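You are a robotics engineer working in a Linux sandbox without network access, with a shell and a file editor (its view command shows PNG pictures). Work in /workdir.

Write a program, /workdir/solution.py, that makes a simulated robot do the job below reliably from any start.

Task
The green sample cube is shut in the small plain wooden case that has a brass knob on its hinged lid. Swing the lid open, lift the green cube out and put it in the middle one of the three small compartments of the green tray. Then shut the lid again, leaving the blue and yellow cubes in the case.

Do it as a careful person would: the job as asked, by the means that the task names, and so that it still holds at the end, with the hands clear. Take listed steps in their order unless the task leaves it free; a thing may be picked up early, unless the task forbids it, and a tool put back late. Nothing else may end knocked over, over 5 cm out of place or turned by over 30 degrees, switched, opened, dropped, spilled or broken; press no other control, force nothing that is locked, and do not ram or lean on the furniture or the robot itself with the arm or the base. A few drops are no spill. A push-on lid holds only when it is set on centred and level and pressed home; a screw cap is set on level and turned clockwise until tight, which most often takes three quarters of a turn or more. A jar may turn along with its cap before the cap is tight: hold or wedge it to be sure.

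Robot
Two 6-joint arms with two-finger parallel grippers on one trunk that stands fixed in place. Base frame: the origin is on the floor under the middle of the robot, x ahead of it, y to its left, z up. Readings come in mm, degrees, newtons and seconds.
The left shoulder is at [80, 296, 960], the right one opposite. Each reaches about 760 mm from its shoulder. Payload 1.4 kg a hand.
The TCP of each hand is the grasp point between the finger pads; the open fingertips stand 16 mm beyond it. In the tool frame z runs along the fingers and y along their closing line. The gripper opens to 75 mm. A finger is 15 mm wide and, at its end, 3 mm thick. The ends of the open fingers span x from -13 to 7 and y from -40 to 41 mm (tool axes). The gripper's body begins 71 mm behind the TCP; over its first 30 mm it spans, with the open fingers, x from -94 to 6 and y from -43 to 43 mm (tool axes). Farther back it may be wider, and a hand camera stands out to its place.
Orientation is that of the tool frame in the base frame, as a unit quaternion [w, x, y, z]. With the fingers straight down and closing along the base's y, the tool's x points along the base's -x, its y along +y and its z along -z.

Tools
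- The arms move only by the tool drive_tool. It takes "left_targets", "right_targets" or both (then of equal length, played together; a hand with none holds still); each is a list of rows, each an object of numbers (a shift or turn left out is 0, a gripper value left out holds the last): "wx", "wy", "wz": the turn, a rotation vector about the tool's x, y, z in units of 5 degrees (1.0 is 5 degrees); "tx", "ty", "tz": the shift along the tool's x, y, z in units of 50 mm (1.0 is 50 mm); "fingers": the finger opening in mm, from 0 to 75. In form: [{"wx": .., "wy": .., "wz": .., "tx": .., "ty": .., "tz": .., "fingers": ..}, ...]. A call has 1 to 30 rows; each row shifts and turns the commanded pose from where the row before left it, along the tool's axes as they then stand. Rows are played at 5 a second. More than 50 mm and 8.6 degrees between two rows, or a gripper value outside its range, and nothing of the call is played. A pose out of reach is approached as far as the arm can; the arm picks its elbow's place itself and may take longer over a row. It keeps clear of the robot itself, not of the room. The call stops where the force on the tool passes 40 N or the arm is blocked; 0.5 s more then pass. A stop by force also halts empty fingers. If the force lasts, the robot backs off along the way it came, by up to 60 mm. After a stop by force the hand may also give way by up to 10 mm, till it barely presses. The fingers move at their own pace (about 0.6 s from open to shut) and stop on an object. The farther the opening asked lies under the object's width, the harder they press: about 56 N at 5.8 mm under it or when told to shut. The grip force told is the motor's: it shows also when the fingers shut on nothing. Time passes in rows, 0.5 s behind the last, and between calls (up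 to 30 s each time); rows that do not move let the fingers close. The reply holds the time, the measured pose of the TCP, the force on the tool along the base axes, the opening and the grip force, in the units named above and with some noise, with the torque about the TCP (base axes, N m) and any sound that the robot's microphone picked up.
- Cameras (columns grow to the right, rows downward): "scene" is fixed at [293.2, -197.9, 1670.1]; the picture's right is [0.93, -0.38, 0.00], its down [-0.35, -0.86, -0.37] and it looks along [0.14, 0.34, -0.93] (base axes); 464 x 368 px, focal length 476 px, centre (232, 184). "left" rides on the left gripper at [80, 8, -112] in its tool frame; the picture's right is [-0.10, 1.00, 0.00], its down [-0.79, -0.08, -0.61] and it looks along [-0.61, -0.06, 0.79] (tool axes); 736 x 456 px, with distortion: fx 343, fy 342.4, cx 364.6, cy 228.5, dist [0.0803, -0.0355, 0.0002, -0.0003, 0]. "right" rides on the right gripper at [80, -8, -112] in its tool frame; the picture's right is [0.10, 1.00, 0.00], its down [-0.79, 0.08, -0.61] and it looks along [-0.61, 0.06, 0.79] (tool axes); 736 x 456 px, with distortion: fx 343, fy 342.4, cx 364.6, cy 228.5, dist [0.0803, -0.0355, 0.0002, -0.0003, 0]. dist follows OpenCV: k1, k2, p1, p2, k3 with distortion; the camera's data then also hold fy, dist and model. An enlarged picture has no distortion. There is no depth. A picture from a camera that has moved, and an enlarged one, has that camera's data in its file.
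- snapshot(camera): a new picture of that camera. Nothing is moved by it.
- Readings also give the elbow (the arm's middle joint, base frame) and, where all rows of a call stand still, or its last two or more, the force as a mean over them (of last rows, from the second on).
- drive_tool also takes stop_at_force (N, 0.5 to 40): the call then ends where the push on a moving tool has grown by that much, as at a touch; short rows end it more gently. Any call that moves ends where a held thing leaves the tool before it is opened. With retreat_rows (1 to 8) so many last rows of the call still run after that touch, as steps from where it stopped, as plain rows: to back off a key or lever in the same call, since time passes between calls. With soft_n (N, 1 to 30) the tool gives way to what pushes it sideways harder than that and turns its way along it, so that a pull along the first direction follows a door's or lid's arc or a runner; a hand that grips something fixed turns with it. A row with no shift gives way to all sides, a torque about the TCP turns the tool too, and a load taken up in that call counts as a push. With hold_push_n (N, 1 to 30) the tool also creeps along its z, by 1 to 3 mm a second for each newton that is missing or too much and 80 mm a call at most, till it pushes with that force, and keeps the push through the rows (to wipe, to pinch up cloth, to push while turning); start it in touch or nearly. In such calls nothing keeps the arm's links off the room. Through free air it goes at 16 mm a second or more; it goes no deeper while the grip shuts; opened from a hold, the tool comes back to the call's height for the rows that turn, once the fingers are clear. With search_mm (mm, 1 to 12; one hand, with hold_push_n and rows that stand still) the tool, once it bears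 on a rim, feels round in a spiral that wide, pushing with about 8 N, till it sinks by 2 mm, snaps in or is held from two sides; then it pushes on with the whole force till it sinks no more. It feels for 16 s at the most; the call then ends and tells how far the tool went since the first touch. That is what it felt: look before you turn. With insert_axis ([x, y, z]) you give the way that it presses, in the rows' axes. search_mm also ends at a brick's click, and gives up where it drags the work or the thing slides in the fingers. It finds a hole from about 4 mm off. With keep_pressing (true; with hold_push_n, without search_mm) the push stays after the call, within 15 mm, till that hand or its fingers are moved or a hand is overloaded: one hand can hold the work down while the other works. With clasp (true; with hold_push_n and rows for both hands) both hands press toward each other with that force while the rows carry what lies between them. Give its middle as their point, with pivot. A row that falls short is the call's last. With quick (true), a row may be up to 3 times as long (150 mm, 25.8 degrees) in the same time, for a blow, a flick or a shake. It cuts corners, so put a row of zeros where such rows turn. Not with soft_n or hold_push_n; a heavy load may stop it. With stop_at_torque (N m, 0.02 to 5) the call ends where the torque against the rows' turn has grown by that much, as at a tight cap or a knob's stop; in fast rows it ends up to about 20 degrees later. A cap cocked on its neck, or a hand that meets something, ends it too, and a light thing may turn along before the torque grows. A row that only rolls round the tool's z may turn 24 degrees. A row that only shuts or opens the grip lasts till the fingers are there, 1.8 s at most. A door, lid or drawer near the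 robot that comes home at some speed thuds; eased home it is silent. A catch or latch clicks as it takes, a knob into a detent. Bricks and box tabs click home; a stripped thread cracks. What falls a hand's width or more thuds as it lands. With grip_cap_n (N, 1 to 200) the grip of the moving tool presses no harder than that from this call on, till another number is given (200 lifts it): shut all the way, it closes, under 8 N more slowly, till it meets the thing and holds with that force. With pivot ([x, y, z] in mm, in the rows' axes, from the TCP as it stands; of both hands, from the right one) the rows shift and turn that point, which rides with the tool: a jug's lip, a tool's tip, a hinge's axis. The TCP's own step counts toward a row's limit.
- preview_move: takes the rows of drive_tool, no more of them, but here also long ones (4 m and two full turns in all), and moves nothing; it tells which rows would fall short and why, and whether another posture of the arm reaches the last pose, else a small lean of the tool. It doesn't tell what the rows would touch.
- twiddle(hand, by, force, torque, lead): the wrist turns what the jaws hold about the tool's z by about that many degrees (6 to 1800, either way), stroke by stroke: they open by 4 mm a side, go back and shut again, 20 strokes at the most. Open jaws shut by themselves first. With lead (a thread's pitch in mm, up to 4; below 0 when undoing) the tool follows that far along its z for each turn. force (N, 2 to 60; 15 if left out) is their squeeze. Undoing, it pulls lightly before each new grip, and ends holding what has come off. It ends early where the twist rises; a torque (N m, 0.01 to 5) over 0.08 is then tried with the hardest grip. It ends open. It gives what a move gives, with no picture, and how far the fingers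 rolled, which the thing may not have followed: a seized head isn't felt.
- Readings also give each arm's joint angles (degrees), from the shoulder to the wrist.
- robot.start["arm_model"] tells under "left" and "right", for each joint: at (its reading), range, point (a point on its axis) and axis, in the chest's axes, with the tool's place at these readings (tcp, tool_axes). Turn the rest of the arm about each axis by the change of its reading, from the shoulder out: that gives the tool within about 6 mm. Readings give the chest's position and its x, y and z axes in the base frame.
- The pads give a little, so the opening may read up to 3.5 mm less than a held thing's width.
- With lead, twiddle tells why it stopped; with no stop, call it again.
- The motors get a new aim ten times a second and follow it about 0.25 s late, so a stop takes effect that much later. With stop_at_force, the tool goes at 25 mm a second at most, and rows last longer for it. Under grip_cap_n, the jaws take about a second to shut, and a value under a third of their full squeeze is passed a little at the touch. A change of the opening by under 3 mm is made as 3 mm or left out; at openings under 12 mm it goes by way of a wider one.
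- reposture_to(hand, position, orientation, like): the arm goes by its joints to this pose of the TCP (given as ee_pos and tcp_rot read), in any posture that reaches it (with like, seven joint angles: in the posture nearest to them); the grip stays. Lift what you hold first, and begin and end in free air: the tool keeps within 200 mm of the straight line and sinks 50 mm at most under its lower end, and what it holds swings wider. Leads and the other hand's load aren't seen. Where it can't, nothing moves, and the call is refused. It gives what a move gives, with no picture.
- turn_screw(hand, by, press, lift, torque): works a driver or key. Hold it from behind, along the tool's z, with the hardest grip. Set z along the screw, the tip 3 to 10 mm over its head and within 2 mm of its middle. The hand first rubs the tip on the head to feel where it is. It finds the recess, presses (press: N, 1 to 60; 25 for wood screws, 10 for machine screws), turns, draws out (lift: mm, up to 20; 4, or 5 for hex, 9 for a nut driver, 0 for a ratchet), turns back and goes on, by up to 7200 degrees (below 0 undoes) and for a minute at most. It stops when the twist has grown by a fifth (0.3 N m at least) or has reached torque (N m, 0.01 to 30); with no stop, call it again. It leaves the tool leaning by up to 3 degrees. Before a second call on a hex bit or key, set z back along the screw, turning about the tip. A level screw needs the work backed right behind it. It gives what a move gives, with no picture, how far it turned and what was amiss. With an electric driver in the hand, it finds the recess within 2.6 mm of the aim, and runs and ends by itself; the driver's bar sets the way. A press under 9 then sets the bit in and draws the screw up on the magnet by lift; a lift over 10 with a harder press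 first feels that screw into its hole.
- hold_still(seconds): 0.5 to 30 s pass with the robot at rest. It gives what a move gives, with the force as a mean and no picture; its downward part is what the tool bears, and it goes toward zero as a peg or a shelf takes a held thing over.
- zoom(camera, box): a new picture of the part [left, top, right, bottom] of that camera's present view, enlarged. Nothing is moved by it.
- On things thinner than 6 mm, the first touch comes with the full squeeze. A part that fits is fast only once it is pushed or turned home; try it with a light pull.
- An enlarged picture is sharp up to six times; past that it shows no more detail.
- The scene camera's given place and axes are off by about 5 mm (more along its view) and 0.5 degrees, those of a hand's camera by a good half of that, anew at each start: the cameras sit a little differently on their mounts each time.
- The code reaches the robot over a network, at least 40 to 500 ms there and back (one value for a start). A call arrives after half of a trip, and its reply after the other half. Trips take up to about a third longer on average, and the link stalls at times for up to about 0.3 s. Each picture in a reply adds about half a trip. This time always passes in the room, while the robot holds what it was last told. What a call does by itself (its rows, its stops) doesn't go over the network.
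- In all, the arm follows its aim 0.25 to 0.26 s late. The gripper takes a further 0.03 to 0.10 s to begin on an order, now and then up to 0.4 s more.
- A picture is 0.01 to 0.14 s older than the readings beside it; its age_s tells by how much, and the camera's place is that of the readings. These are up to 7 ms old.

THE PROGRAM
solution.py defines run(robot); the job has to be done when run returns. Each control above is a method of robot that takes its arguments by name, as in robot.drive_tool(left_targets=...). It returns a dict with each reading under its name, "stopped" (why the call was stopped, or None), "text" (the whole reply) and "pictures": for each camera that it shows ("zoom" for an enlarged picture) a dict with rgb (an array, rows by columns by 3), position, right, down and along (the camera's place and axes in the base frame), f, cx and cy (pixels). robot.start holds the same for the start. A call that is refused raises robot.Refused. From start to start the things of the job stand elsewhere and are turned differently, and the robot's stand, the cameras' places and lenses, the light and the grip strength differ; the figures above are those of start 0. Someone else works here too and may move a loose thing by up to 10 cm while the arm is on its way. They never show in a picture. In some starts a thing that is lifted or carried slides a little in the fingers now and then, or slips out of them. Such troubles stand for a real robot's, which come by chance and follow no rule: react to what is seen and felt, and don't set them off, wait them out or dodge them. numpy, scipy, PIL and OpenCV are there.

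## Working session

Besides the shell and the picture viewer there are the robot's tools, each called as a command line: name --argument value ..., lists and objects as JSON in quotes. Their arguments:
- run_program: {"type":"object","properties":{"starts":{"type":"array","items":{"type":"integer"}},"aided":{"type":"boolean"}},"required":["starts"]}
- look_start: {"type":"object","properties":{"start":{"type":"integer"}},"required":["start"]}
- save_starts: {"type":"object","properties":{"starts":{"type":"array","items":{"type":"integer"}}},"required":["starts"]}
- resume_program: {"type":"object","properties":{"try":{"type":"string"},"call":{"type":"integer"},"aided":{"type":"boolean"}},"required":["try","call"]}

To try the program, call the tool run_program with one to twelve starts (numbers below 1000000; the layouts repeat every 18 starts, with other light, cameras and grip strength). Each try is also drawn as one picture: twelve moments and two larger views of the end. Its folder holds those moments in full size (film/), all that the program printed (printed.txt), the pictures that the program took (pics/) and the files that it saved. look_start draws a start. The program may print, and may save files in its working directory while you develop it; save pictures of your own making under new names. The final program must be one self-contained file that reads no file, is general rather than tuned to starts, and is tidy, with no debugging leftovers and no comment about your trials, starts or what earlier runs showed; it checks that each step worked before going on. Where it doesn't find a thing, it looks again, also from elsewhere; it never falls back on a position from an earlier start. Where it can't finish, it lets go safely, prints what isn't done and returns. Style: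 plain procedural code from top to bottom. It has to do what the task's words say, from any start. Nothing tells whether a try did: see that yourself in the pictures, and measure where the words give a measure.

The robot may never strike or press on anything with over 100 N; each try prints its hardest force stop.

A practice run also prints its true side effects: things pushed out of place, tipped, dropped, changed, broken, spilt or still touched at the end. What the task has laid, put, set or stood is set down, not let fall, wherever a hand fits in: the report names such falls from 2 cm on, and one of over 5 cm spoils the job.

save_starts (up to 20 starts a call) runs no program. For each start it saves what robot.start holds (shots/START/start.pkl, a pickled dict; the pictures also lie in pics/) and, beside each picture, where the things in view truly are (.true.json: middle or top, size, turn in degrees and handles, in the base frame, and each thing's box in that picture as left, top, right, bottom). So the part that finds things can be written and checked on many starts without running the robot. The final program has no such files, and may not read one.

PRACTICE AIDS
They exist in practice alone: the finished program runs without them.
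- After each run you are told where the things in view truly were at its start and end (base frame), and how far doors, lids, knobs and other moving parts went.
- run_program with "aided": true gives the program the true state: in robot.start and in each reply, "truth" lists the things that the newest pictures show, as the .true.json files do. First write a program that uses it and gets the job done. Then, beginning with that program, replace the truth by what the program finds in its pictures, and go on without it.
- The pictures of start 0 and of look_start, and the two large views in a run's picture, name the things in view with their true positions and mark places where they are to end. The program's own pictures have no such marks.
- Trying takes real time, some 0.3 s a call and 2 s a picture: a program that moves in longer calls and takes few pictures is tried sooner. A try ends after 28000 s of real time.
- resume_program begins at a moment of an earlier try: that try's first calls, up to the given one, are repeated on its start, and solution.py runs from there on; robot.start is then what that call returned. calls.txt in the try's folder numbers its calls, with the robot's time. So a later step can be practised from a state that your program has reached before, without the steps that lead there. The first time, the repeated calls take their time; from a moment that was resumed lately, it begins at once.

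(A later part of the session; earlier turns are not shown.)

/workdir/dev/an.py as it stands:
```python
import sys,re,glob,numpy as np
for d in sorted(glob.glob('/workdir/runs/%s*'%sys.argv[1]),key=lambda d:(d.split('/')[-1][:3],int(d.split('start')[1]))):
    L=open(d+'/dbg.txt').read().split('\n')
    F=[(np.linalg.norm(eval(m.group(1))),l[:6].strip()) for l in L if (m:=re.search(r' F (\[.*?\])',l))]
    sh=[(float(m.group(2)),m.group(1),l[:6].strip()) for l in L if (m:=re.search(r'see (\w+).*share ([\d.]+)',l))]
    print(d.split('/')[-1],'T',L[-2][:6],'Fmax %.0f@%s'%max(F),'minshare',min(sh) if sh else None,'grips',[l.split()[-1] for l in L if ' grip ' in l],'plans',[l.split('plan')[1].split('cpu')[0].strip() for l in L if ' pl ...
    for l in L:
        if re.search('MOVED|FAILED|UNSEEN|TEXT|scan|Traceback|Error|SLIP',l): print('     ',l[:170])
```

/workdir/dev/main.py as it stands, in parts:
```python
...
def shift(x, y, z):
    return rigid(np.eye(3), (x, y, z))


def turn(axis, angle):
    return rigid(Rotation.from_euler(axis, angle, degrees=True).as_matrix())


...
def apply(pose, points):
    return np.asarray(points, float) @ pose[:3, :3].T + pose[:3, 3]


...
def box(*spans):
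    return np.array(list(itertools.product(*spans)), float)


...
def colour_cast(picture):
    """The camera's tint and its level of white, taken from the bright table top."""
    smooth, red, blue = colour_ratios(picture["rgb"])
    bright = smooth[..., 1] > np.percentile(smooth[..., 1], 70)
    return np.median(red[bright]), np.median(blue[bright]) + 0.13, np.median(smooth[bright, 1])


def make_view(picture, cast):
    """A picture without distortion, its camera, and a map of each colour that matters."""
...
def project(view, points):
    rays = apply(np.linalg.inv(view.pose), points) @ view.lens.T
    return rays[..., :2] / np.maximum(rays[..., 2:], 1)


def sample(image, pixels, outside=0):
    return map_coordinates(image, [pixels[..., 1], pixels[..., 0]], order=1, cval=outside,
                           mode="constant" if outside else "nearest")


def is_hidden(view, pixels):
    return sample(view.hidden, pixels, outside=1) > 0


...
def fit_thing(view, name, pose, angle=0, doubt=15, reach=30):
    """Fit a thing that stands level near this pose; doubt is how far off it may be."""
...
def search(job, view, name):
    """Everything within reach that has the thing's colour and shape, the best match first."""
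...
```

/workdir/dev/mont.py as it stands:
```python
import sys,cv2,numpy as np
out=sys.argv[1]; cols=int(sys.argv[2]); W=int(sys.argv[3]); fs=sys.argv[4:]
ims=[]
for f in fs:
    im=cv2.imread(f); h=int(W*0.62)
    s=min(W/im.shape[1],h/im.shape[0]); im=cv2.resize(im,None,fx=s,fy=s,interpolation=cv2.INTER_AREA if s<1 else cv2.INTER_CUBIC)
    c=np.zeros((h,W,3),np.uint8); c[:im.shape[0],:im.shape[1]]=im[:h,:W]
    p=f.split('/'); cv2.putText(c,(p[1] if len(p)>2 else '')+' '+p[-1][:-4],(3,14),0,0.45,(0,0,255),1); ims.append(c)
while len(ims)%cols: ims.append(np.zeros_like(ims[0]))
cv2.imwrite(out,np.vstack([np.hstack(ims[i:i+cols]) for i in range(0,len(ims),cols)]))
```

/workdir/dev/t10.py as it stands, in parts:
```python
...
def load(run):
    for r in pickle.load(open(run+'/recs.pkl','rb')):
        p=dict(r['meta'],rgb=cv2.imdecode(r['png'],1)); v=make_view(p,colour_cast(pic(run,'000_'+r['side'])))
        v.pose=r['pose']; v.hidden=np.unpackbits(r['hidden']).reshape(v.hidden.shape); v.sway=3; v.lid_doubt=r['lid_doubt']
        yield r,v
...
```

run_program --starts '[17,100,101,102,103,104,105,106,107,108,109,110]'

```text
start 17: the program ran to its end; ended at 122 s after 84 calls; force stops 0; side effects: none; picture: runs/013_start17/film.png
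truly, at the start (base frame, mm): cube case lid middle [540.0, 121.0, 802.0], turned to -0.0 degrees (shut 0.0, open 105.0); tray's small middle compartment top [437.0, -200.0, 754.0], turned -90.0 degrees; compartment tray middle [510.0, -200.0, 767.0], turned -90.0 degrees; cube case middle [540.0, 120.0, 774.0], turned 180.0 degrees
truly, at the end (base frame, mm): cube case lid middle [538.0, 122.0, 802.0], turned to -0.0 degrees (shut 0.0, open 105.0); cube middle [436.0, -199.0, 769.0], turned -91.0 degrees; tray's small middle compartment top [437.0, -200.0, 754.0], turned -90.0 degrees; cube middle [624.0, -469.0, 765.0], turned -90.0 degrees; cube middle [623.0, -508.0, 765.0], turned -88.0 degrees; cube middle [626.0, -431.0, 765.0], turned -96.0 degrees; compartment tray middle [510.0, -200.0, 767.0], turned -90.0 degrees; cube middle [626.0, -547.0, 765.0], turned -87.0 degrees
truly, parts that move: cube case lid turns from 0 (shut) to 105 (open) degrees: -0 at the start, -0 to 105 on the way, -0 at the end; read key slides from 0 (shut) to 2 (open) mm: -0 at the start, -0 to -0 on the way, -0 at the end; turntable key slides from 0 (shut) to 2 (open) mm: -0 at the start, -0 to -0 on the way, -0 at the end
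Done: the green cube is in its compartment and the lid is shut.

start 100: the program ran to its end; ended at 124 s after 83 calls; force stops 0; side effects: none; picture: runs/013_start100/film.png
truly, at the start (base frame, mm): cube case lid middle [540.0, 121.0, 802.0], turned to -0.0 degrees (shut 0.0, open 105.0); tray's small middle compartment top [437.0, -200.0, 754.0], turned -90.0 degrees; cube case middle [540.0, 120.0, 774.0], turned 180.0 degrees; compartment tray middle [510.0, -200.0, 767.0], turned -90.0 degrees
truly, at the end (base frame, mm): cube case lid middle [538.0, 122.0, 802.0], turned to -0.0 degrees (shut 0.0, open 105.0); cube middle [437.0, -204.0, 769.0], turned -59.0 degrees; tray's small middle compartment top [437.0, -200.0, 754.0], turned -90.0 degrees; cube middle [624.0, -469.0, 765.0], turned -90.0 degrees; cube middle [623.0, -508.0, 765.0], turned -88.0 degrees; cube middle [626.0, -431.0, 765.0], turned -96.0 degrees; cube middle [626.0, -547.0, 765.0], turned -87.0 degrees; compartment tray middle [510.0, -200.0, 767.0], turned -90.0 degrees
truly, parts that move: cube case lid turns from 0 (shut) to 105 (open) degrees: -0 at the start, -0 to 105 on the way, -0 at the end; read key slides from 0 (shut) to 2 (open) mm: -0 at the start, -0 to -0 on the way, -0 at the end; turntable key slides from 0 (shut) to 2 (open) mm: -0 at the start, -0 to -0 on the way, -0 at the end
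Done: the green cube is in its compartment and the lid is shut.

start 101: the program ran to its end; ended at 258 s after 168 calls; force stops 0; side effects: none; picture: runs/013_start101/film.png
truly, at the start (base frame, mm): cube case lid middle [540.0, 121.0, 802.0], turned to -0.0 degrees (shut 0.0, open 105.0); tray's small middle compartment top [437.0, -200.0, 754.0], turned -90.0 degrees; cube case middle [540.0, 120.0, 774.0], turned 180.0 degrees; compartment tray middle [510.0, -200.0, 767.0], turned -90.0 degrees
truly, at the end (base frame, mm): cube case lid middle [530.0, 41.0, 856.0], turned to 105.0 degrees (shut 0.0, open 105.0); cube middle [439.0, -199.0, 769.0], turned -90.0 degrees; tray's small middle compartment top [437.0, -200.0, 754.0], turned -90.0 degrees; cube middle [624.0, -469.0, 765.0], turned -90.0 degrees; cube middle [623.0, -508.0, 765.0], turned -88.0 degrees; cube middle [626.0, -431.0, 765.0], turned -96.0 degrees; cube middle [626.0, -547.0, 765.0], turned -87.0 degrees; compartment tray middle [510.0, -200.0, 767.0], turned -90.0 degrees
truly, parts that move: cube case lid turns from 0 (shut) to 105 (open) degrees: -0 at the start, -0 to 105 on the way, 105 at the end; read key slides from 0 (shut) to 2 (open) mm: -0 at the start, -0 to -0 on the way, -0 at the end; turntable key slides from 0 (shut) to 2 (open) mm: -0 at the start, -0 to -0 on the way, -0 at the end
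Done: the green cube is in its compartment and the lid is shut.

start 102: the program ran to its end; ended at 137 s after 81 calls; force stops 0; side effects: none; picture: runs/013_start102/film.png
truly, at the start (base frame, mm): cube case lid middle [540.0, 121.0, 802.0], turned to -0.0 degrees (shut 0.0, open 105.0); tray's small middle compartment top [437.0, -200.0, 754.0], turned -90.0 degrees; compartment tray middle [510.0, -200.0, 767.0], turned -90.0 degrees; cube case middle [540.0, 120.0, 774.0], turned 180.0 degrees
truly, at the end (base frame, mm): cube case lid middle [536.0, 121.0, 802.0], turned to -0.0 degrees (shut 0.0, open 105.0); cube middle [436.0, -204.0, 769.0], turned -151.0 degrees; tray's small middle compartment top [437.0, -200.0, 754.0], turned -90.0 degrees; cube middle [624.0, -469.0, 765.0], turned -90.0 degrees; cube middle [623.0, -508.0, 765.0], turned -88.0 degrees; cube middle [626.0, -431.0, 765.0], turned -96.0 degrees; compartment tray middle [510.0, -200.0, 767.0], turned -90.0 degrees; cube middle [626.0, -547.0, 765.0], turned -87.0 degrees
truly, parts that move: cube case lid turns from 0 (shut) to 105 (open) degrees: -0 at the start, -0 to 105 on the way, -0 at the end; read key slides from 0 (shut) to 2 (open) mm: -0 at the start, -0 to -0 on the way, -0 at the end; turntable key slides from 0 (shut) to 2 (open) mm: -0 at the start, -0 to -0 on the way, -0 at the end
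Done: the green cube is in its compartment and the lid is shut.

start 103: the program ran to its end; ended at 153 s after 84 calls; force stops 0; side effects: none; picture: runs/013_start103/film.png
truly, at the start (base frame, mm): cube case lid middle [540.0, 121.0, 802.0], turned to -0.0 degrees (shut 0.0, open 105.0); tray's small middle compartment top [437.0, -200.0, 754.0], turned -90.0 degrees; cube case middle [540.0, 120.0, 774.0], turned 180.0 degrees; compartment tray middle [510.0, -200.0, 767.0], turned -90.0 degrees
truly, at the end (base frame, mm): cube case lid middle [537.0, 122.0, 802.0], turned to -0.0 degrees (shut 0.0, open 105.0); cube middle [440.0, -203.0, 769.0], turned -110.0 degrees; tray's small middle compartment top [437.0, -200.0, 754.0], turned -90.0 degrees; cube middle [624.0, -469.0, 765.0], turned -90.0 degrees; cube middle [623.0, -508.0, 765.0], turned -88.0 degrees; cube middle [626.0, -431.0, 765.0], turned -96.0 degrees; compartment tray middle [510.0, -200.0, 767.0], turned -90.0 degrees; cube middle [626.0, -547.0, 765.0], turned -87.0 degrees
truly, parts that move: cube case lid turns from 0 (shut) to 105 (open) degrees: -0 at the start, -0 to 105 on the way, -0 at the end; read key slides from 0 (shut) to 2 (open) mm: -0 at the start, -0 to -0 on the way, -0 at the end; turntable key slides from 0 (shut) to 2 (open) mm: -0 at the start, -0 to -0 on the way, -0 at the end
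Done: the green cube is in its compartment and the lid is shut.

start 104: the program ran to its end; ended at 149 s after 80 calls; force stops 0; side effects: none; picture: runs/013_start104/film.png
truly, at the start (base frame, mm): cube case lid middle [540.0, 121.0, 802.0], turned to -0.0 degrees (shut 0.0, open 105.0); tray's small middle compartment top [437.0, -200.0, 754.0], turned -90.0 degrees; cube case middle [540.0, 120.0, 774.0], turned -180.0 degrees; compartment tray middle [510.0, -200.0, 767.0], turned -90.0 degrees
truly, at the end (base frame, mm): cube case lid middle [537.0, 123.0, 802.0], turned to -0.0 degrees (shut 0.0, open 105.0); cube middle [439.0, -200.0, 769.0], turned -91.0 degrees; tray's small middle compartment top [437.0, -200.0, 754.0], turned -90.0 degrees; cube middle [624.0, -469.0, 765.0], turned -90.0 degrees; cube middle [624.0, -508.0, 765.0], turned -87.0 degrees; cube middle [626.0, -431.0, 765.0], turned -96.0 degrees; compartment tray middle [510.0, -200.0, 767.0], turned -90.0 degrees; cube middle [626.0, -547.0, 765.0], turned -87.0 degrees
truly, parts that move: cube case lid turns from 0 (shut) to 105 (open) degrees: -0 at the start, -0 to 105 on the way, -0 at the end; read key slides from 0 (shut) to 2 (open) mm: -0 at the start, -0 to -0 on the way, -0 at the end; turntable key slides from 0 (shut) to 2 (open) mm: -0 at the start, -0 to -0 on the way, -0 at the end
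Done: the green cube is in its compartment and the lid is shut.

start 105: the program ran to its end; ended at 137 s after 78 calls; force stops 0; side effects: none; picture: runs/013_start105/film.png
truly, at the start (base frame, mm): cube case lid middle [540.0, 121.0, 802.0], turned to -0.0 degrees (shut 0.0, open 105.0); tray's small middle compartment top [437.0, -200.0, 754.0], turned -90.0 degrees; compartment tray middle [510.0, -200.0, 767.0], turned -90.0 degrees; cube case middle [540.0, 120.0, 774.0], turned 180.0 degrees
truly, at the end (base frame, mm): cube case lid middle [535.0, 120.0, 802.0], turned to -0.0 degrees (shut 0.0, open 105.0); cube middle [436.0, -202.0, 769.0], turned -150.0 degrees; tray's small middle compartment top [437.0, -200.0, 754.0], turned -90.0 degrees; cube middle [624.0, -469.0, 765.0], turned -90.0 degrees; cube middle [623.0, -508.0, 765.0], turned -88.0 degrees; cube middle [626.0, -431.0, 765.0], turned -96.0 degrees; cube middle [626.0, -547.0, 765.0], turned -87.0 degrees; compartment tray middle [510.0, -200.0, 767.0], turned -90.0 degrees
truly, parts that move: cube case lid turns from 0 (shut) to 105 (open) degrees: -0 at the start, -0 to 105 on the way, -0 at the end; read key slides from 0 (shut) to 2 (open) mm: -0 at the start, -0 to -0 on the way, -0 at the end; turntable key slides from 0 (shut) to 2 (open) mm: -0 at the start, -0 to -0 on the way, -0 at the end
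Done: the green cube is in its compartment and the lid is shut.

start 106: the program ran to its end; ended at 168 s after 84 calls; force stops 0; side effects: none; picture: runs/013_start106/film.png
truly, at the start (base frame, mm): cube case lid middle [540.0, 121.0, 802.0], turned to -0.0 degrees (shut 0.0, open 105.0); tray's small middle compartment top [437.0, -200.0, 754.0], turned -90.0 degrees; cube case middle [540.0, 120.0, 774.0], turned 180.0 degrees; compartment tray middle [510.0, -200.0, 767.0], turned -90.0 degrees
truly, at the end (base frame, mm): cube case lid middle [535.0, 121.0, 802.0], turned to -0.0 degrees (shut 0.0, open 105.0); cube middle [437.0, -197.0, 769.0], turned -99.0 degrees; tray's small middle compartment top [437.0, -200.0, 754.0], turned -90.0 degrees; cube middle [624.0, -469.0, 765.0], turned -90.0 degrees; cube middle [623.0, -508.0, 765.0], turned -88.0 degrees; cube middle [626.0, -431.0, 765.0], turned -96.0 degrees; cube middle [626.0, -547.0, 765.0], turned -87.0 degrees; compartment tray middle [510.0, -200.0, 767.0], turned -90.0 degrees
truly, parts that move: cube case lid turns from 0 (shut) to 105 (open) degrees: -0 at the start, -0 to 105 on the way, -0 at the end; read key slides from 0 (shut) to 2 (open) mm: -0 at the start, -0 to -0 on the way, -0 at the end; turntable key slides from 0 (shut) to 2 (open) mm: -0 at the start, -0 to -0 on the way, -0 at the end
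Done: the green cube is in its compartment and the lid is shut.

start 107: the program ran to its end; ended at 130 s after 86 calls; force stops 0; side effects: none; picture: runs/013_start107/film.png
truly, at the start (base frame, mm): cube case lid middle [540.0, 121.0, 802.0], turned to -0.0 degrees (shut 0.0, open 105.0); tray's small middle compartment top [437.0, -200.0, 754.0], turned -90.0 degrees; cube case middle [540.0, 120.0, 774.0], turned 180.0 degrees; compartment tray middle [510.0, -200.0, 767.0], turned -90.0 degrees
truly, at the end (base frame, mm): cube case lid middle [539.0, 127.0, 802.0], turned to -0.0 degrees (shut 0.0, open 105.0); cube middle [438.0, -202.0, 769.0], turned -21.0 degrees; tray's small middle compartment top [437.0, -200.0, 754.0], turned -90.0 degrees; cube middle [624.0, -469.0, 765.0], turned -90.0 degrees; cube middle [623.0, -508.0, 765.0], turned -88.0 degrees; cube middle [626.0, -431.0, 765.0], turned -96.0 degrees; compartment tray middle [510.0, -200.0, 767.0], turned -90.0 degrees; cube middle [626.0, -547.0, 765.0], turned -87.0 degrees
truly, parts that move: cube case lid turns from 0 (shut) to 105 (open) degrees: -0 at the start, -0 to 105 on the way, -0 at the end; read key slides from 0 (shut) to 2 (open) mm: -0 at the start, -0 to -0 on the way, -0 at the end; turntable key slides from 0 (shut) to 2 (open) mm: -0 at the start, -0 to -0 on the way, -0 at the end
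Done: the green cube is in its compartment and the lid is shut.

start 108: the program ran to its end; ended at 135 s after 86 calls; force stops 0; side effects: none; picture: runs/013_start108/film.png
truly, at the start (base frame, mm): cube case lid middle [540.0, 171.0, 802.0], turned to -0.0 degrees (shut 0.0, open 105.0); tray's small middle compartment top [437.0, -150.0, 754.0], turned -90.0 degrees; compartment tray middle [510.0, -150.0, 767.0], turned -90.0 degrees; cube case middle [540.0, 170.0, 774.0], turned 180.0 degrees
truly, at the end (base frame, mm): cube case lid middle [538.0, 171.0, 802.0], turned to -0.0 degrees (shut 0.0, open 105.0); cube middle [439.0, -149.0, 769.0], turned 0.0 degrees; tray's small middle compartment top [437.0, -150.0, 754.0], turned -90.0 degrees; cube middle [624.0, -458.0, 765.0], turned -88.0 degrees; cube middle [490.0, 192.0, 770.0], turned -91.0 degrees; cube middle [624.0, -419.0, 765.0], turned -90.0 degrees; cube middle [626.0, -497.0, 765.0], turned -87.0 degrees; cube middle [626.0, -381.0, 765.0], turned -96.0 degrees
truly, parts that move: cube case lid turns from 0 (shut) to 105 (open) degrees: -0 at the start, -0 to 105 on the way, -0 at the end; read key slides from 0 (shut) to 2 (open) mm: -0 at the start, -0 to -0 on the way, -0 at the end; turntable key slides from 0 (shut) to 2 (open) mm: -0 at the start, -0 to -0 on the way, -0 at the end
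Done: the green cube is in its compartment and the lid is shut.

start 109: the program ran to its end; ended at 139 s after 83 calls; force stops 0; side effects: none; picture: runs/013_start109/film.png
truly, at the start (base frame, mm): cube case lid middle [490.0, 121.0, 802.0], turned to -0.0 degrees (shut 0.0, open 105.0); tray's small middle compartment top [387.0, -200.0, 754.0], turned -90.0 degrees; cube case middle [490.0, 120.0, 774.0], turned 180.0 degrees; compartment tray middle [460.0, -200.0, 767.0], turned -90.0 degrees; read key middle [658.0, 112.0, 776.0], slid to -0.0 (shut 0.0, open 2.0)
truly, at the end (base frame, mm): cube case lid middle [482.0, 115.0, 802.0], turned to -0.0 degrees (shut 0.0, open 105.0); cube middle [393.0, -201.0, 769.0], turned -89.0 degrees; tray's small middle compartment top [387.0, -200.0, 754.0], turned -90.0 degrees; cube middle [574.0, -469.0, 765.0], turned -90.0 degrees; cube middle [576.0, -431.0, 765.0], turned -96.0 degrees; cube middle [573.0, -508.0, 765.0], turned -88.0 degrees; cube middle [576.0, -547.0, 765.0], turned -87.0 degrees; compartment tray middle [460.0, -200.0, 767.0], turned -90.0 degrees; sorting board middle [610.0, 360.0, 758.0], turned -90.0 degrees; cube middle [434.0, 135.0, 770.0], turned -89.0 degrees
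truly, parts that move: cube case lid turns from 0 (shut) to 105 (open) degrees: -0 at the start, -0 to 105 on the way, -0 at the end; read key slides from 0 (shut) to 2 (open) mm: -0 at the start, -0 to -0 on the way, -0 at the end; turntable key slides from 0 (shut) to 2 (open) mm: -0 at the start, -0 to -0 on the way, -0 at the end
Done: the green cube is in its compartment and the lid is shut.

start 110: the program ran to its end; ended at 126 s after 78 calls; force stops 0; side effects: none; picture: runs/013_start110/film.png
truly, at the start (base frame, mm): cube case lid middle [590.0, 171.0, 802.0], turned to -0.0 degrees (shut 0.0, open 105.0); tray's small middle compartment top [487.0, -150.0, 754.0], turned -90.0 degrees; cube case middle [590.0, 170.0, 774.0], turned 180.0 degrees; compartment tray middle [560.0, -150.0, 767.0], turned -90.0 degrees
truly, at the end (base frame, mm): cube case lid middle [586.0, 170.0, 802.0], turned to -0.0 degrees (shut 0.0, open 105.0); cube middle [490.0, -151.0, 769.0], turned -100.0 degrees; tray's small middle compartment top [487.0, -150.0, 754.0], turned -90.0 degrees; cube middle [538.0, 191.0, 770.0], turned -89.0 degrees
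truly, parts that move: cube case lid turns from 0 (shut) to 105 (open) degrees: -0 at the start, -0 to 105 on the way, -0 at the end; read key slides from 0 (shut) to 2 (open) mm: -0 at the start, -0 to -0 on the way, -0 at the end; turntable key slides from 0 (shut) to 2 (open) mm: -0 at the start, -0 to -0 on the way, -0 at the end
Done: the green cube is in its compartment and the lid is shut.
```

```bash
cd /workdir; python dev/an.py 013 | cut -c1-200; sed -n '/put_cube/,$p' runs/013_start101/dbg.txt | grep -v "move . ok" | cut -c1-200; ls runs/013_start101 runs/013_start101/pics | tr '\n' ' '
```

```text
013_start17 T  120.3 Fmax 14@58.2 minshare (0.91, 'case', '56.4') grips ['17.0', '29.2', '17.0'] plans ['left -30 78', "('right', 50)", 'left -30 78']
013_start100 T  122.4 Fmax 13@69.7 minshare (0.86, 'case', '56.5') grips ['17.2', '29.2', '17.2'] plans ['left -30 78', "('left', 45)", 'left -30 78']
013_start101 T  256.1 Fmax 17@227.8 minshare (0.71, 'case', '120.5') grips ['17.0', '0.0', '0.0', '0.0', '0.0', '0.0', '0.5', '29.2'] plans ['left -30 78', 'left -30 72', 'left -30 78', 'left -30 78',
        69.5   take_knob FAILED
        97.8   take_knob FAILED
       124.4   take_knob FAILED
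       151.7   take_knob FAILED
       180.5   take_knob FAILED
       206.8   take_knob FAILED
013_start102 T  134.4 Fmax 15@76.5 minshare (0.85, 'case', '27.8') grips ['17.2', '29.3', '17.2'] plans ['left -30 78', "('left', 40)", 'left -30 78']
013_start103 T  149.5 Fmax 14@90.8 minshare (0.89, 'case', '60.7') grips ['17.1', '29.4', '17.1'] plans ['left -30 78', "('left', 45)", 'left -30 78']
       142.8    TEXT None ['heard: thud']
013_start104 T  145.6 Fmax 17@68.2 minshare (0.87, 'case', '68.2') grips ['17.1', '29.4', '17.1'] plans ['left -30 78', "('right', 50)", 'left -30 78']
013_start105 T  134.5 Fmax 15@77.6 minshare (0.93, 'case', '106.7') grips ['17.2', '29.2', '17.2'] plans ['left -30 78', "('left', 35)", 'left -30 78']
013_start106 T  164.1 Fmax 14@93.3 minshare (0.86, 'case', '70.8') grips ['17.1', '29.4', '17.1'] plans ['left -30 78', "('left', 50)", 'left -30 78']
013_start107 T  128.2 Fmax 12@72.9 minshare (0.88, 'case', '59.7') grips ['17.1', '29.3', '17.2'] plans ['left -30 78', "('left', 45)", 'left -30 72']
013_start108 T  133.3 Fmax 13@82.2 minshare (0.84, 'case', '68.9') grips ['17.2', '29.4', '17.2'] plans ['left -30 72', "('left', 45)", 'left -30 72']
        43.8   >> scan
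        48.1    UNSEEN cube img 9
        54.1    see cube MOVED [532.6 172.5 755.1] yaw 87.9 lid 0.0 n 24 share 1.00 twist [-0.7  0.6  1.3] offset [ -8.7   7.2 -17. ] img 11 
013_start109 T  137.1 Fmax 13@63.5 minshare (0.93, 'case', '108.0') grips ['17.2', '29.2', '17.2'] plans ['left -30 78', "('right', 40)", 'left -30 78']
       130.2    TEXT None ['heard: thud']
013_start110 T  124.3 Fmax 12@28.6 minshare (0.93, 'case', '97.1') grips ['17.1', '29.4', '17.1'] plans ['left -30 72', "('left', 45)", 'left -30 72']
 237.8  >> put_cube
 244.0   see tray same [ 508.6 -206.4  754.2] yaw 0.1 lid 0.0 n 153 share 1.00 twist [-1.9 -2.5  2.5] offset [-7.9 -4.7 12. ] img 36 ('held', array([4.3, 0. , 8.3]), array([-97.8, -97.2,  45.7]))
 247.0   see tray same [ 508.6 -206.4  754.2] yaw 0.1 lid 0.0 n 150 share 0.97 twist [-1.7 -2.3  3.1] offset [-6.4 -6.6 12.2] img 37 ('held', array([ 3.9, -0.2,  8.5]), array([-96.5, -95.7,  47. ]))
 253.5  >> survey
 256.1   scene case [530.4 113.5 741.6] yaw -1.4 lid 0.0 cpu 0.7
 256.1   scene tray [ 508.6 -206.5  754.2] yaw 0.1 lid 0.0 cpu 0.2
 256.1   scene cube [ 437.9 -204.9  767.1] yaw -0.6 lid 0.0 cpu 0.4
runs/013_start101: calls.txt d01.jpg d02.jpg d03.jpg d04.jpg d05.jpg d06.jpg d07.jpg d08.jpg d09.jpg d10.jpg d11.jpg d12.jpg d13.jpg d14.jpg d15.jpg d16.jpg d17.jpg d18.jpg d19.jpg d20.jpg d21.jpg d22.jpg d23.jpg d24.jpg d25.jpg d26.jpg d27.jpg d28.jpg d29.jpg d30.jpg d31.jpg d32.jpg d33.jpg d34.jpg d35.jpg d36.jpg d37.jpg dbg.txt film film.png pics printed.txt recs.pkl solution.py  runs/013_start101/pics: 000_left.json 000_left.png 000_right.json 000_right.png 000_scene.json 000_scene.png 004_scene.json 004_scene.png 005_zoom.json 005_zoom.png 006_zoom.json 006_zoom.png 010_left.json 010_left.png 013_left.json 013_left.png 017_left.json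 017_left.png 021_left.json 021_left.png 023_left.json 023_left.png 026_left.json 026_left.png 028_left.json 028_left.png 035_scene.json 035_scene.png 036_zoom.json 036_zoom.png 037_zoom.json 037_zoom.png 041_left.json 041_left.png 045_left.json 045_left.png 051_left.json 051_left.png 053_left.json 053_left.png 060_scene.json 060_scene.png 061_zoom.json 061_zoom.png 062_zoom.json 062_zoom.png 066_left.json 066_left.png 070_left.json 070_left.png 074_left.json 074_left.png 077_left.json 077_left.png 083_scene.json 083_scene.png 084_zoom.json 084_zoom.png 085_zoom.json 085_zoom.png 089_left.json 089_left.png 092_left.json 092_left.png 095_left.json 095_left.png 097_left.json 097_left.png 103_scene.json 103_scene.png 104_zoom.json 104_zoom.png 105_zoom.json 105_zoom.png 108_left.json 108_left.png 112_left.json 112_left.png 115_left.json 115_left.png 117_left.json 117_left.png 123_scene.json 123_scene.png 124_zoom.json 124_zoom.png 125_zoom.json 125_zoom.png 128_left.json 128_left.png 132_left.json 132_left.png 136_left.json 136_left.png 138_left.json 138_left.png 144_scene.json 144_scene.png 145_zoom.json 145_zoom.png 146_zoom.json 146_zoom.png 149_left.json 149_left.png 153_left.json 153_left.png 155_left.json 155_left.png 157_left.json 157_left.png 163_scene.json 163_scene.png 164_zoom.json 164_zoom.png 165_zoom.json 165_zoom.png 166_zoom.json 166_zoom.png 169_right.json 169_right.png 173_right.json 173_right.png 183_right.json 183_right.png 186_right.json 186_right.png 193_scene.json 193_scene.png 194_zoom.json 194_zoom.png 195_zoom.json 195_zoom.png 196_zoom.json 196_zoom.png 
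```

View /workdir/runs/013_start101/film.png

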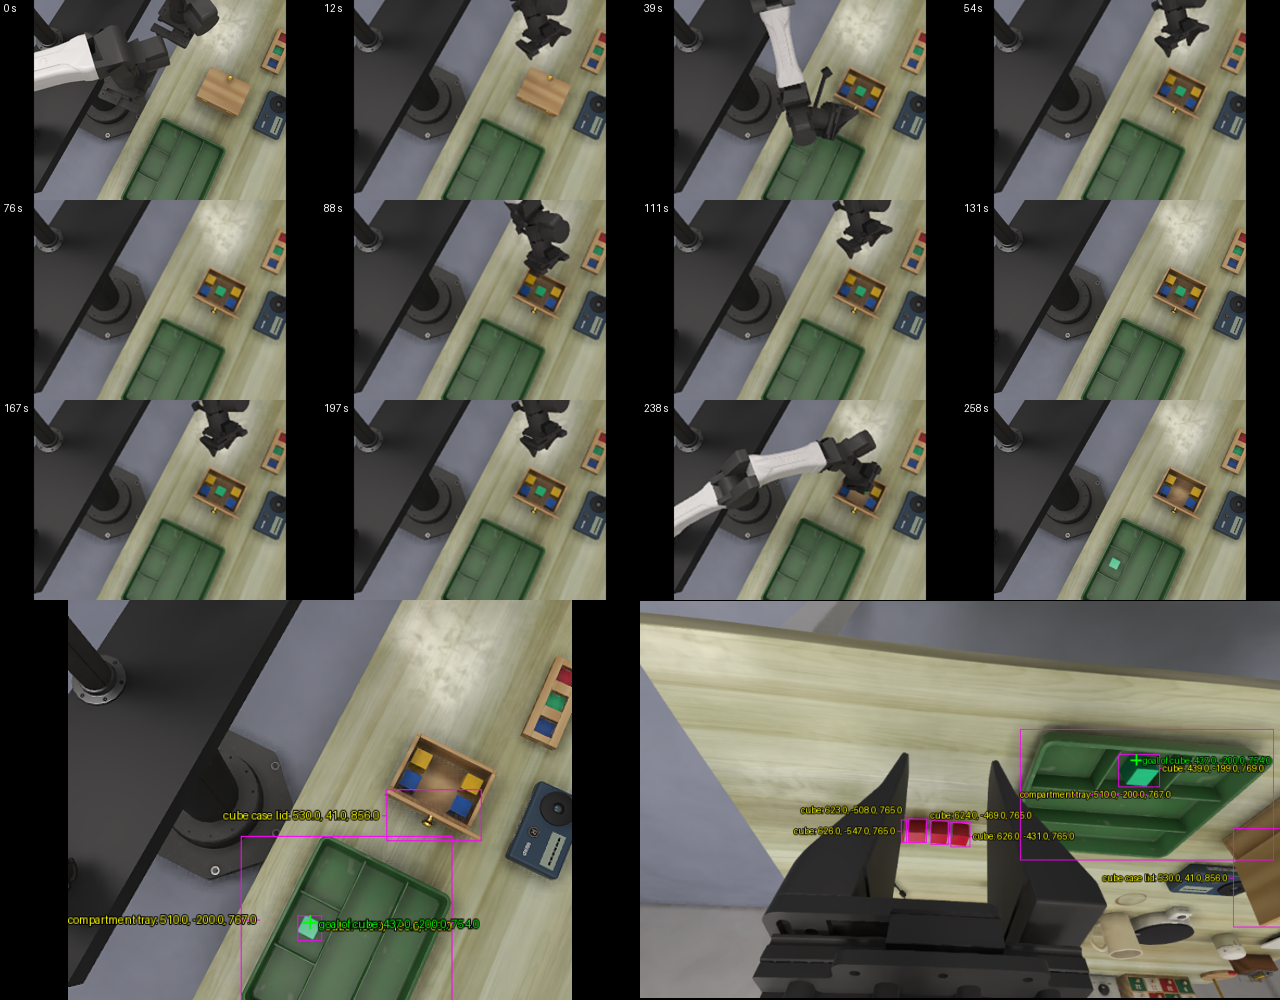

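```bash
cd /workdir/dev; cat t10.py; cat t9.py; cat tr.py; grep -v "move . ok" ../runs/013_start108/dbg.txt | sed -n 10,24p | cut -c1-200
```

```text
# replay hand sightings
import main; from main import *; from ld import pic; import sys,glob,pickle
np.set_printoptions(precision=1,suppress=True,linewidth=220)
def load(run):
    for r in pickle.load(open(run+'/recs.pkl','rb')):
        p=dict(r['meta'],rgb=cv2.imdecode(r['png'],1)); v=make_view(p,colour_cast(pic(run,'000_'+r['side'])))
        v.pose=r['pose']; v.hidden=np.unpackbits(r['hidden']).reshape(v.hidden.shape); v.sway=3; v.lid_doubt=r['lid_doubt']
        yield r,v
if __name__=='__main__':
  S={}; ims=[]
  for run in sorted(sum([glob.glob('/workdir/runs/%s*'%a) for a in sys.argv[2:]],[])):
    for r,v in load(run):
        name=r['name']
        if name not in r['things']: continue
        f=max([fit_thing(v,name,r['things'][name],r['lid'] if name=='case' else 0,d,k) for d,k in((6,20),(15,45))],key=lambda e:e.share)
        key=name+('' if name!='case' else '%d'%(round(r['lid']/25)*25)); S.setdefault(key,[]).append((f.share,f.count))
        if f.share<float(sys.argv[1]):
            print(run[-12:],r['t'],key,'%.2f'%f.share,f.count)
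            im=np.uint8(np.clip(v.rgb-4,0,255))[...,::-1].copy(); parts=shape_of(name,f.angle); w,n=outline(v,parts,f.pose); px=project(v,apply(f.pose,w@np.vstack(parts)))
            o,fo=edge_offsets(v,name if name!='cube' else 'faces',px,n,3)
            for q,a,b in zip(px,o,fo): cv2.circle(im,tuple(np.int32(q.round())),2,(0,255,0) if b and abs(a)<1.5 else (0,0,255) if b else (255,0,0),-1)
            ims.append((f.share,im))
  for k in sorted(S): a=np.array(S[k]); print(k,len(a),'share min %.2f med %.2f count min %d'%(a[:,0].min(),np.median(a[:,0]),a[:,1].min()))
  ims=[i for _,i in sorted(ims,key=lambda x:x[0])[:8]]
  if len(ims)%2: ims.append(ims[0]*0)
  if ims: cv2.imwrite('/tmp/m.png',np.vstack([np.hstack(ims[i:i+2]) for i in range(0,len(ims),2)]))
# replay the scene surveys of runs
import main; from main import *; from ld import pic; import sys,glob
from tr import start
np.set_printoptions(precision=1,suppress=True,linewidth=220)
d=start(0); ims=[]
for run in sorted(sum([glob.glob('/workdir/runs/%s*'%a) for a in sys.argv[1:]],[])):
    job=SimpleNamespace(things={},known={},table=748,arms={s:make_arm(d,s) for s in('left','right')})
    cast=colour_cast(pic(run,'000_scene'))
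    for f in sorted(glob.glob(run+'/pics/*_scene.png'))[2:5]:
        n=int(f.split('/')[-1][:3]); v=make_view(pic(run,'%03d'%n),cast)
        r=[x for x in search(job,v,'cube') if x.pose[1,3]<280]
        if not r: print(f,'no rough'); continue
        for k in range(n+3,n+6):
            if not glob.glob(run+'/pics/%03d_zoom.png'%k): break
            p=pic(run,'%03d'%k); z=make_view(p,cast); c=project(z,r[0].pose[:3,3])
            if not(50<c[0]<400 and 50<c[1]<320): continue
            g=fit_thing(z,'cube',r[0].pose,0,reach=12); job.things['case']=shift(540,150,750)@rigid(np.eye(3)*3)
            if g.share<0.85 or is_inlay(job,z,g):
                print(f,k,g.share,g.count,g.pose[:3,3],r[0].pose[:3,3],is_inlay(job,z,g))
                im=p['rgb'][...,::-1].copy()
                for P,col in((r[0].pose,(255,0,0)),(g.pose,(0,0,255))): cv2.polylines(im,[np.int32(project(z,apply(P,CUBE_TOP[[0,1,3,2]])))],True,col)
                ims.append(np.hstack([im]+[cv2.applyColorMap(np.uint8(np.clip(z.maps[k]*s,0,255)),cv2.COLORMAP_JET) for k,s in(('cube',255),('faces',90))]))
if ims: cv2.imwrite('/tmp/m.png',np.vstack(ims[:4]))
import json,pickle,sys,numpy as np,os
def truth(s):
    T={}
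    for c in ['scene','left','right']:
        for t in json.load(open(f'/workdir/shots/{s}/pics/000_{c}.true.json'))['things']:
            T.setdefault(t['name'],t)
    return T
def start(s): return pickle.load(open(f'/workdir/shots/{s}/start.pkl','rb'))
if __name__=='__main__':
  for s in sorted(int(x) for x in os.listdir('/workdir/shots')):
    T=truth(s); d=start(s)
    l=T['cube case lid'];c=T['cube case'];t=T['compartment tray'];g=T.get("tray's small middle compartment")
    print(s,'case',c['centre'],c['size'],c['yaw'],'knob',l['handles'],'piv',l['pivot'],l['axis'],l['shut_open'],'| tray',t['centre'],t['size'],t['yaw'],g and (g['top'],g['size']), [k for k in T if k not in ('cube case lid','cube case','compartment tray',"tray's small middle compartment")])
    print('    ',d['left_ee_pos'],d['right_ee_pos'],d['chest position'],d['pictures']['scene']['position'],d['pictures']['scene']['f'],d['pictures']['left']['f'])
  19.9    grip 17.2
  19.9   >> follow_arc
  22.4    see case same [534.9 172.9 735.2] yaw -0.5 lid 23.3 n 173 share 0.95 twist [-1.1  0.9  0.9] offset [ -6.4   7.  -18. ] img 4 
  25.3    see case same [534.9 172.9 735.2] yaw -0.5 lid 49.9 n 150 share 0.96 twist [-0.8  0.   1. ] offset [ -6.1   6.3 -18. ] img 5 
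  28.1    see case same [534.9 172.9 735.2] yaw -0.5 lid 73.7 n 150 share 0.97 twist [-0.5 -0.3  0.9] offset [ -5.2   6.5 -18. ] img 6 
  30.9    see case same [534.9 172.9 735.2] yaw -0.5 lid 95.5 n 151 share 0.97 twist [-0.1 -0.2  0.7] offset [ -3.6   6.7 -18.3] img 7 
  39.1  >> survey
  43.8   scene case [533.9 172.1 734.5] yaw -0.7 lid 105.0 cpu 0.3
  43.8   scene tray [ 502.3 -145.   736.4] yaw -0.5 lid 105.0 cpu 0.2
  43.8   scene cube False lid 105.0 cpu 0.0
  43.8   >> scan
  48.1    see tray same [ 502.3 -145.   736.4] yaw -0.5 lid 0.0 n 170 share 0.99 twist [ 0.6  3.1 -3.3] offset [-10.9   1.4 -17.9] img 8 
  48.1    UNSEEN cube img 9
  54.1    see case same [533.9 172.1 734.5] yaw -0.7 lid 104.9 n 156 share 0.97 twist [-0.7  0.6  1.3] offset [ -8.7   7.2 -17. ] img 10 
  54.1    see cube MOVED [532.6 172.5 755.1] yaw 87.9 lid 0.0 n 24 share 1.00 twist [-0.7  0.6  1.3] offset [ -8.7   7.2 -17. ] img 11 
```

```bash
cd /workdir/dev; cat > t14.py <<'EOF'
from t10 import *; import re
def stat(view,pose):
    pixels=project(view,apply(pose,box(np.arange(-62,63,4),np.arange(-44,45,4),(50,))))
    blue=sample(view.blue,pixels[~is_hidden(view,pixels)])
    if len(blue)<100: return (-1,-1)
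    return np.mean(np.abs(blue-np.median(blue))>0.35), np.mean(blue>0.15)
S={}
for run in sorted(sum([glob.glob('/workdir/runs/%s*'%a) for a in sys.argv[1:]],[])):
    if run.endswith('101'): continue
    for r,v in load(run):
        if r['name']!='case' or 'case' not in r['things']: continue
        f=fit_thing(v,'case',r['things']['case'],r['lid'],6,20)
        S.setdefault('hand%03d'%(round(r['lid']/10)*10),[]).append((*stat(v,f.pose),run[-8:],r['t']))
for run in sorted(sum([glob.glob('/workdir/runs/%s*'%a) for a in sys.argv[1:]],[])):
    cast=colour_cast(pic(run,'000_scene'))
    L=[l for l in open(run+'/dbg.txt') if 'scene case' in l]
    for f,l in zip(sorted(glob.glob(run+'/pics/*_scene.png'))[1:],L):
        m=re.search(r'\[(.*?)\] yaw (\S+) lid (\S+)',l); pose=shift(*map(float,m.group(1).split()))@turn('z',float(m.group(2))); lid=float(m.group(3))
        n=int(f.split('/')[-1][:3])
        if run.endswith('101') and n>10: lid=105
        for k,kind in((n,'scene'),(n+1,'zoom')):
            S.setdefault('%s%03d'%(kind,round(lid/50)*50),[]).append((*stat(make_view(pic(run,'%03d'%k),cast),pose),run[-8:],k))
for k in sorted(S):
    a=np.array([x[:2] for x in S[k]]); ok=a[:,0]>=0
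    print(k,len(a),(~ok).sum(),'diff %.2f %.2f %.2f'%tuple(np.percentile(a[ok,0],[0,50,100])),'blue %.2f %.2f %.2f'%tuple(np.percentile(a[ok,1],[0,50,100])),max(S[k])[2:])
EOF
python t14.py 011 013; cd ..; python dev/mont.py /tmp/m.png 2 600 $(ls runs/013_start108/pics/*_scene.png | sed -n 3p) $(ls runs/013_start101/pics/*_zoom.png | sed -n 3p)
```

```text
hand000 78 0 diff 0.03 0.06 0.09 blue 0.00 0.00 0.00 ('1_start1', 23.0)
hand010 22 0 diff 0.04 0.07 0.11 blue 0.00 0.00 0.01 ('start109', 122.8)
hand020 23 0 diff 0.15 0.17 0.20 blue 0.03 0.04 0.09 ('_start11', 29.6)
hand030 22 0 diff 0.19 0.26 0.31 blue 0.08 0.15 0.20 ('start104', 128.7)
hand050 23 0 diff 0.26 0.30 0.34 blue 0.12 0.17 0.20 ('1_start3', 27.9)
hand060 22 0 diff 0.29 0.32 0.35 blue 0.19 0.21 0.24 ('_start12', 142.1)
hand080 45 0 diff 0.31 0.34 0.39 blue 0.20 0.23 0.28 ('start108', 113.1)
hand100 159 0 diff 0.16 0.38 0.70 blue 0.08 0.25 0.59 ('_start13', 114.1)
scene000 46 0 diff 0.00 0.00 0.01 blue 0.00 0.00 0.00 ('start109', 99)
scene100 63 0 diff 0.15 0.39 0.42 blue 0.11 0.18 0.20 ('start107', 39)
zoom000 46 0 diff 0.00 0.01 0.01 blue 0.00 0.00 0.00 ('start109', 100)
zoom100 63 0 diff 0.23 0.33 0.38 blue 0.14 0.16 0.17 ('start101', 124)
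```

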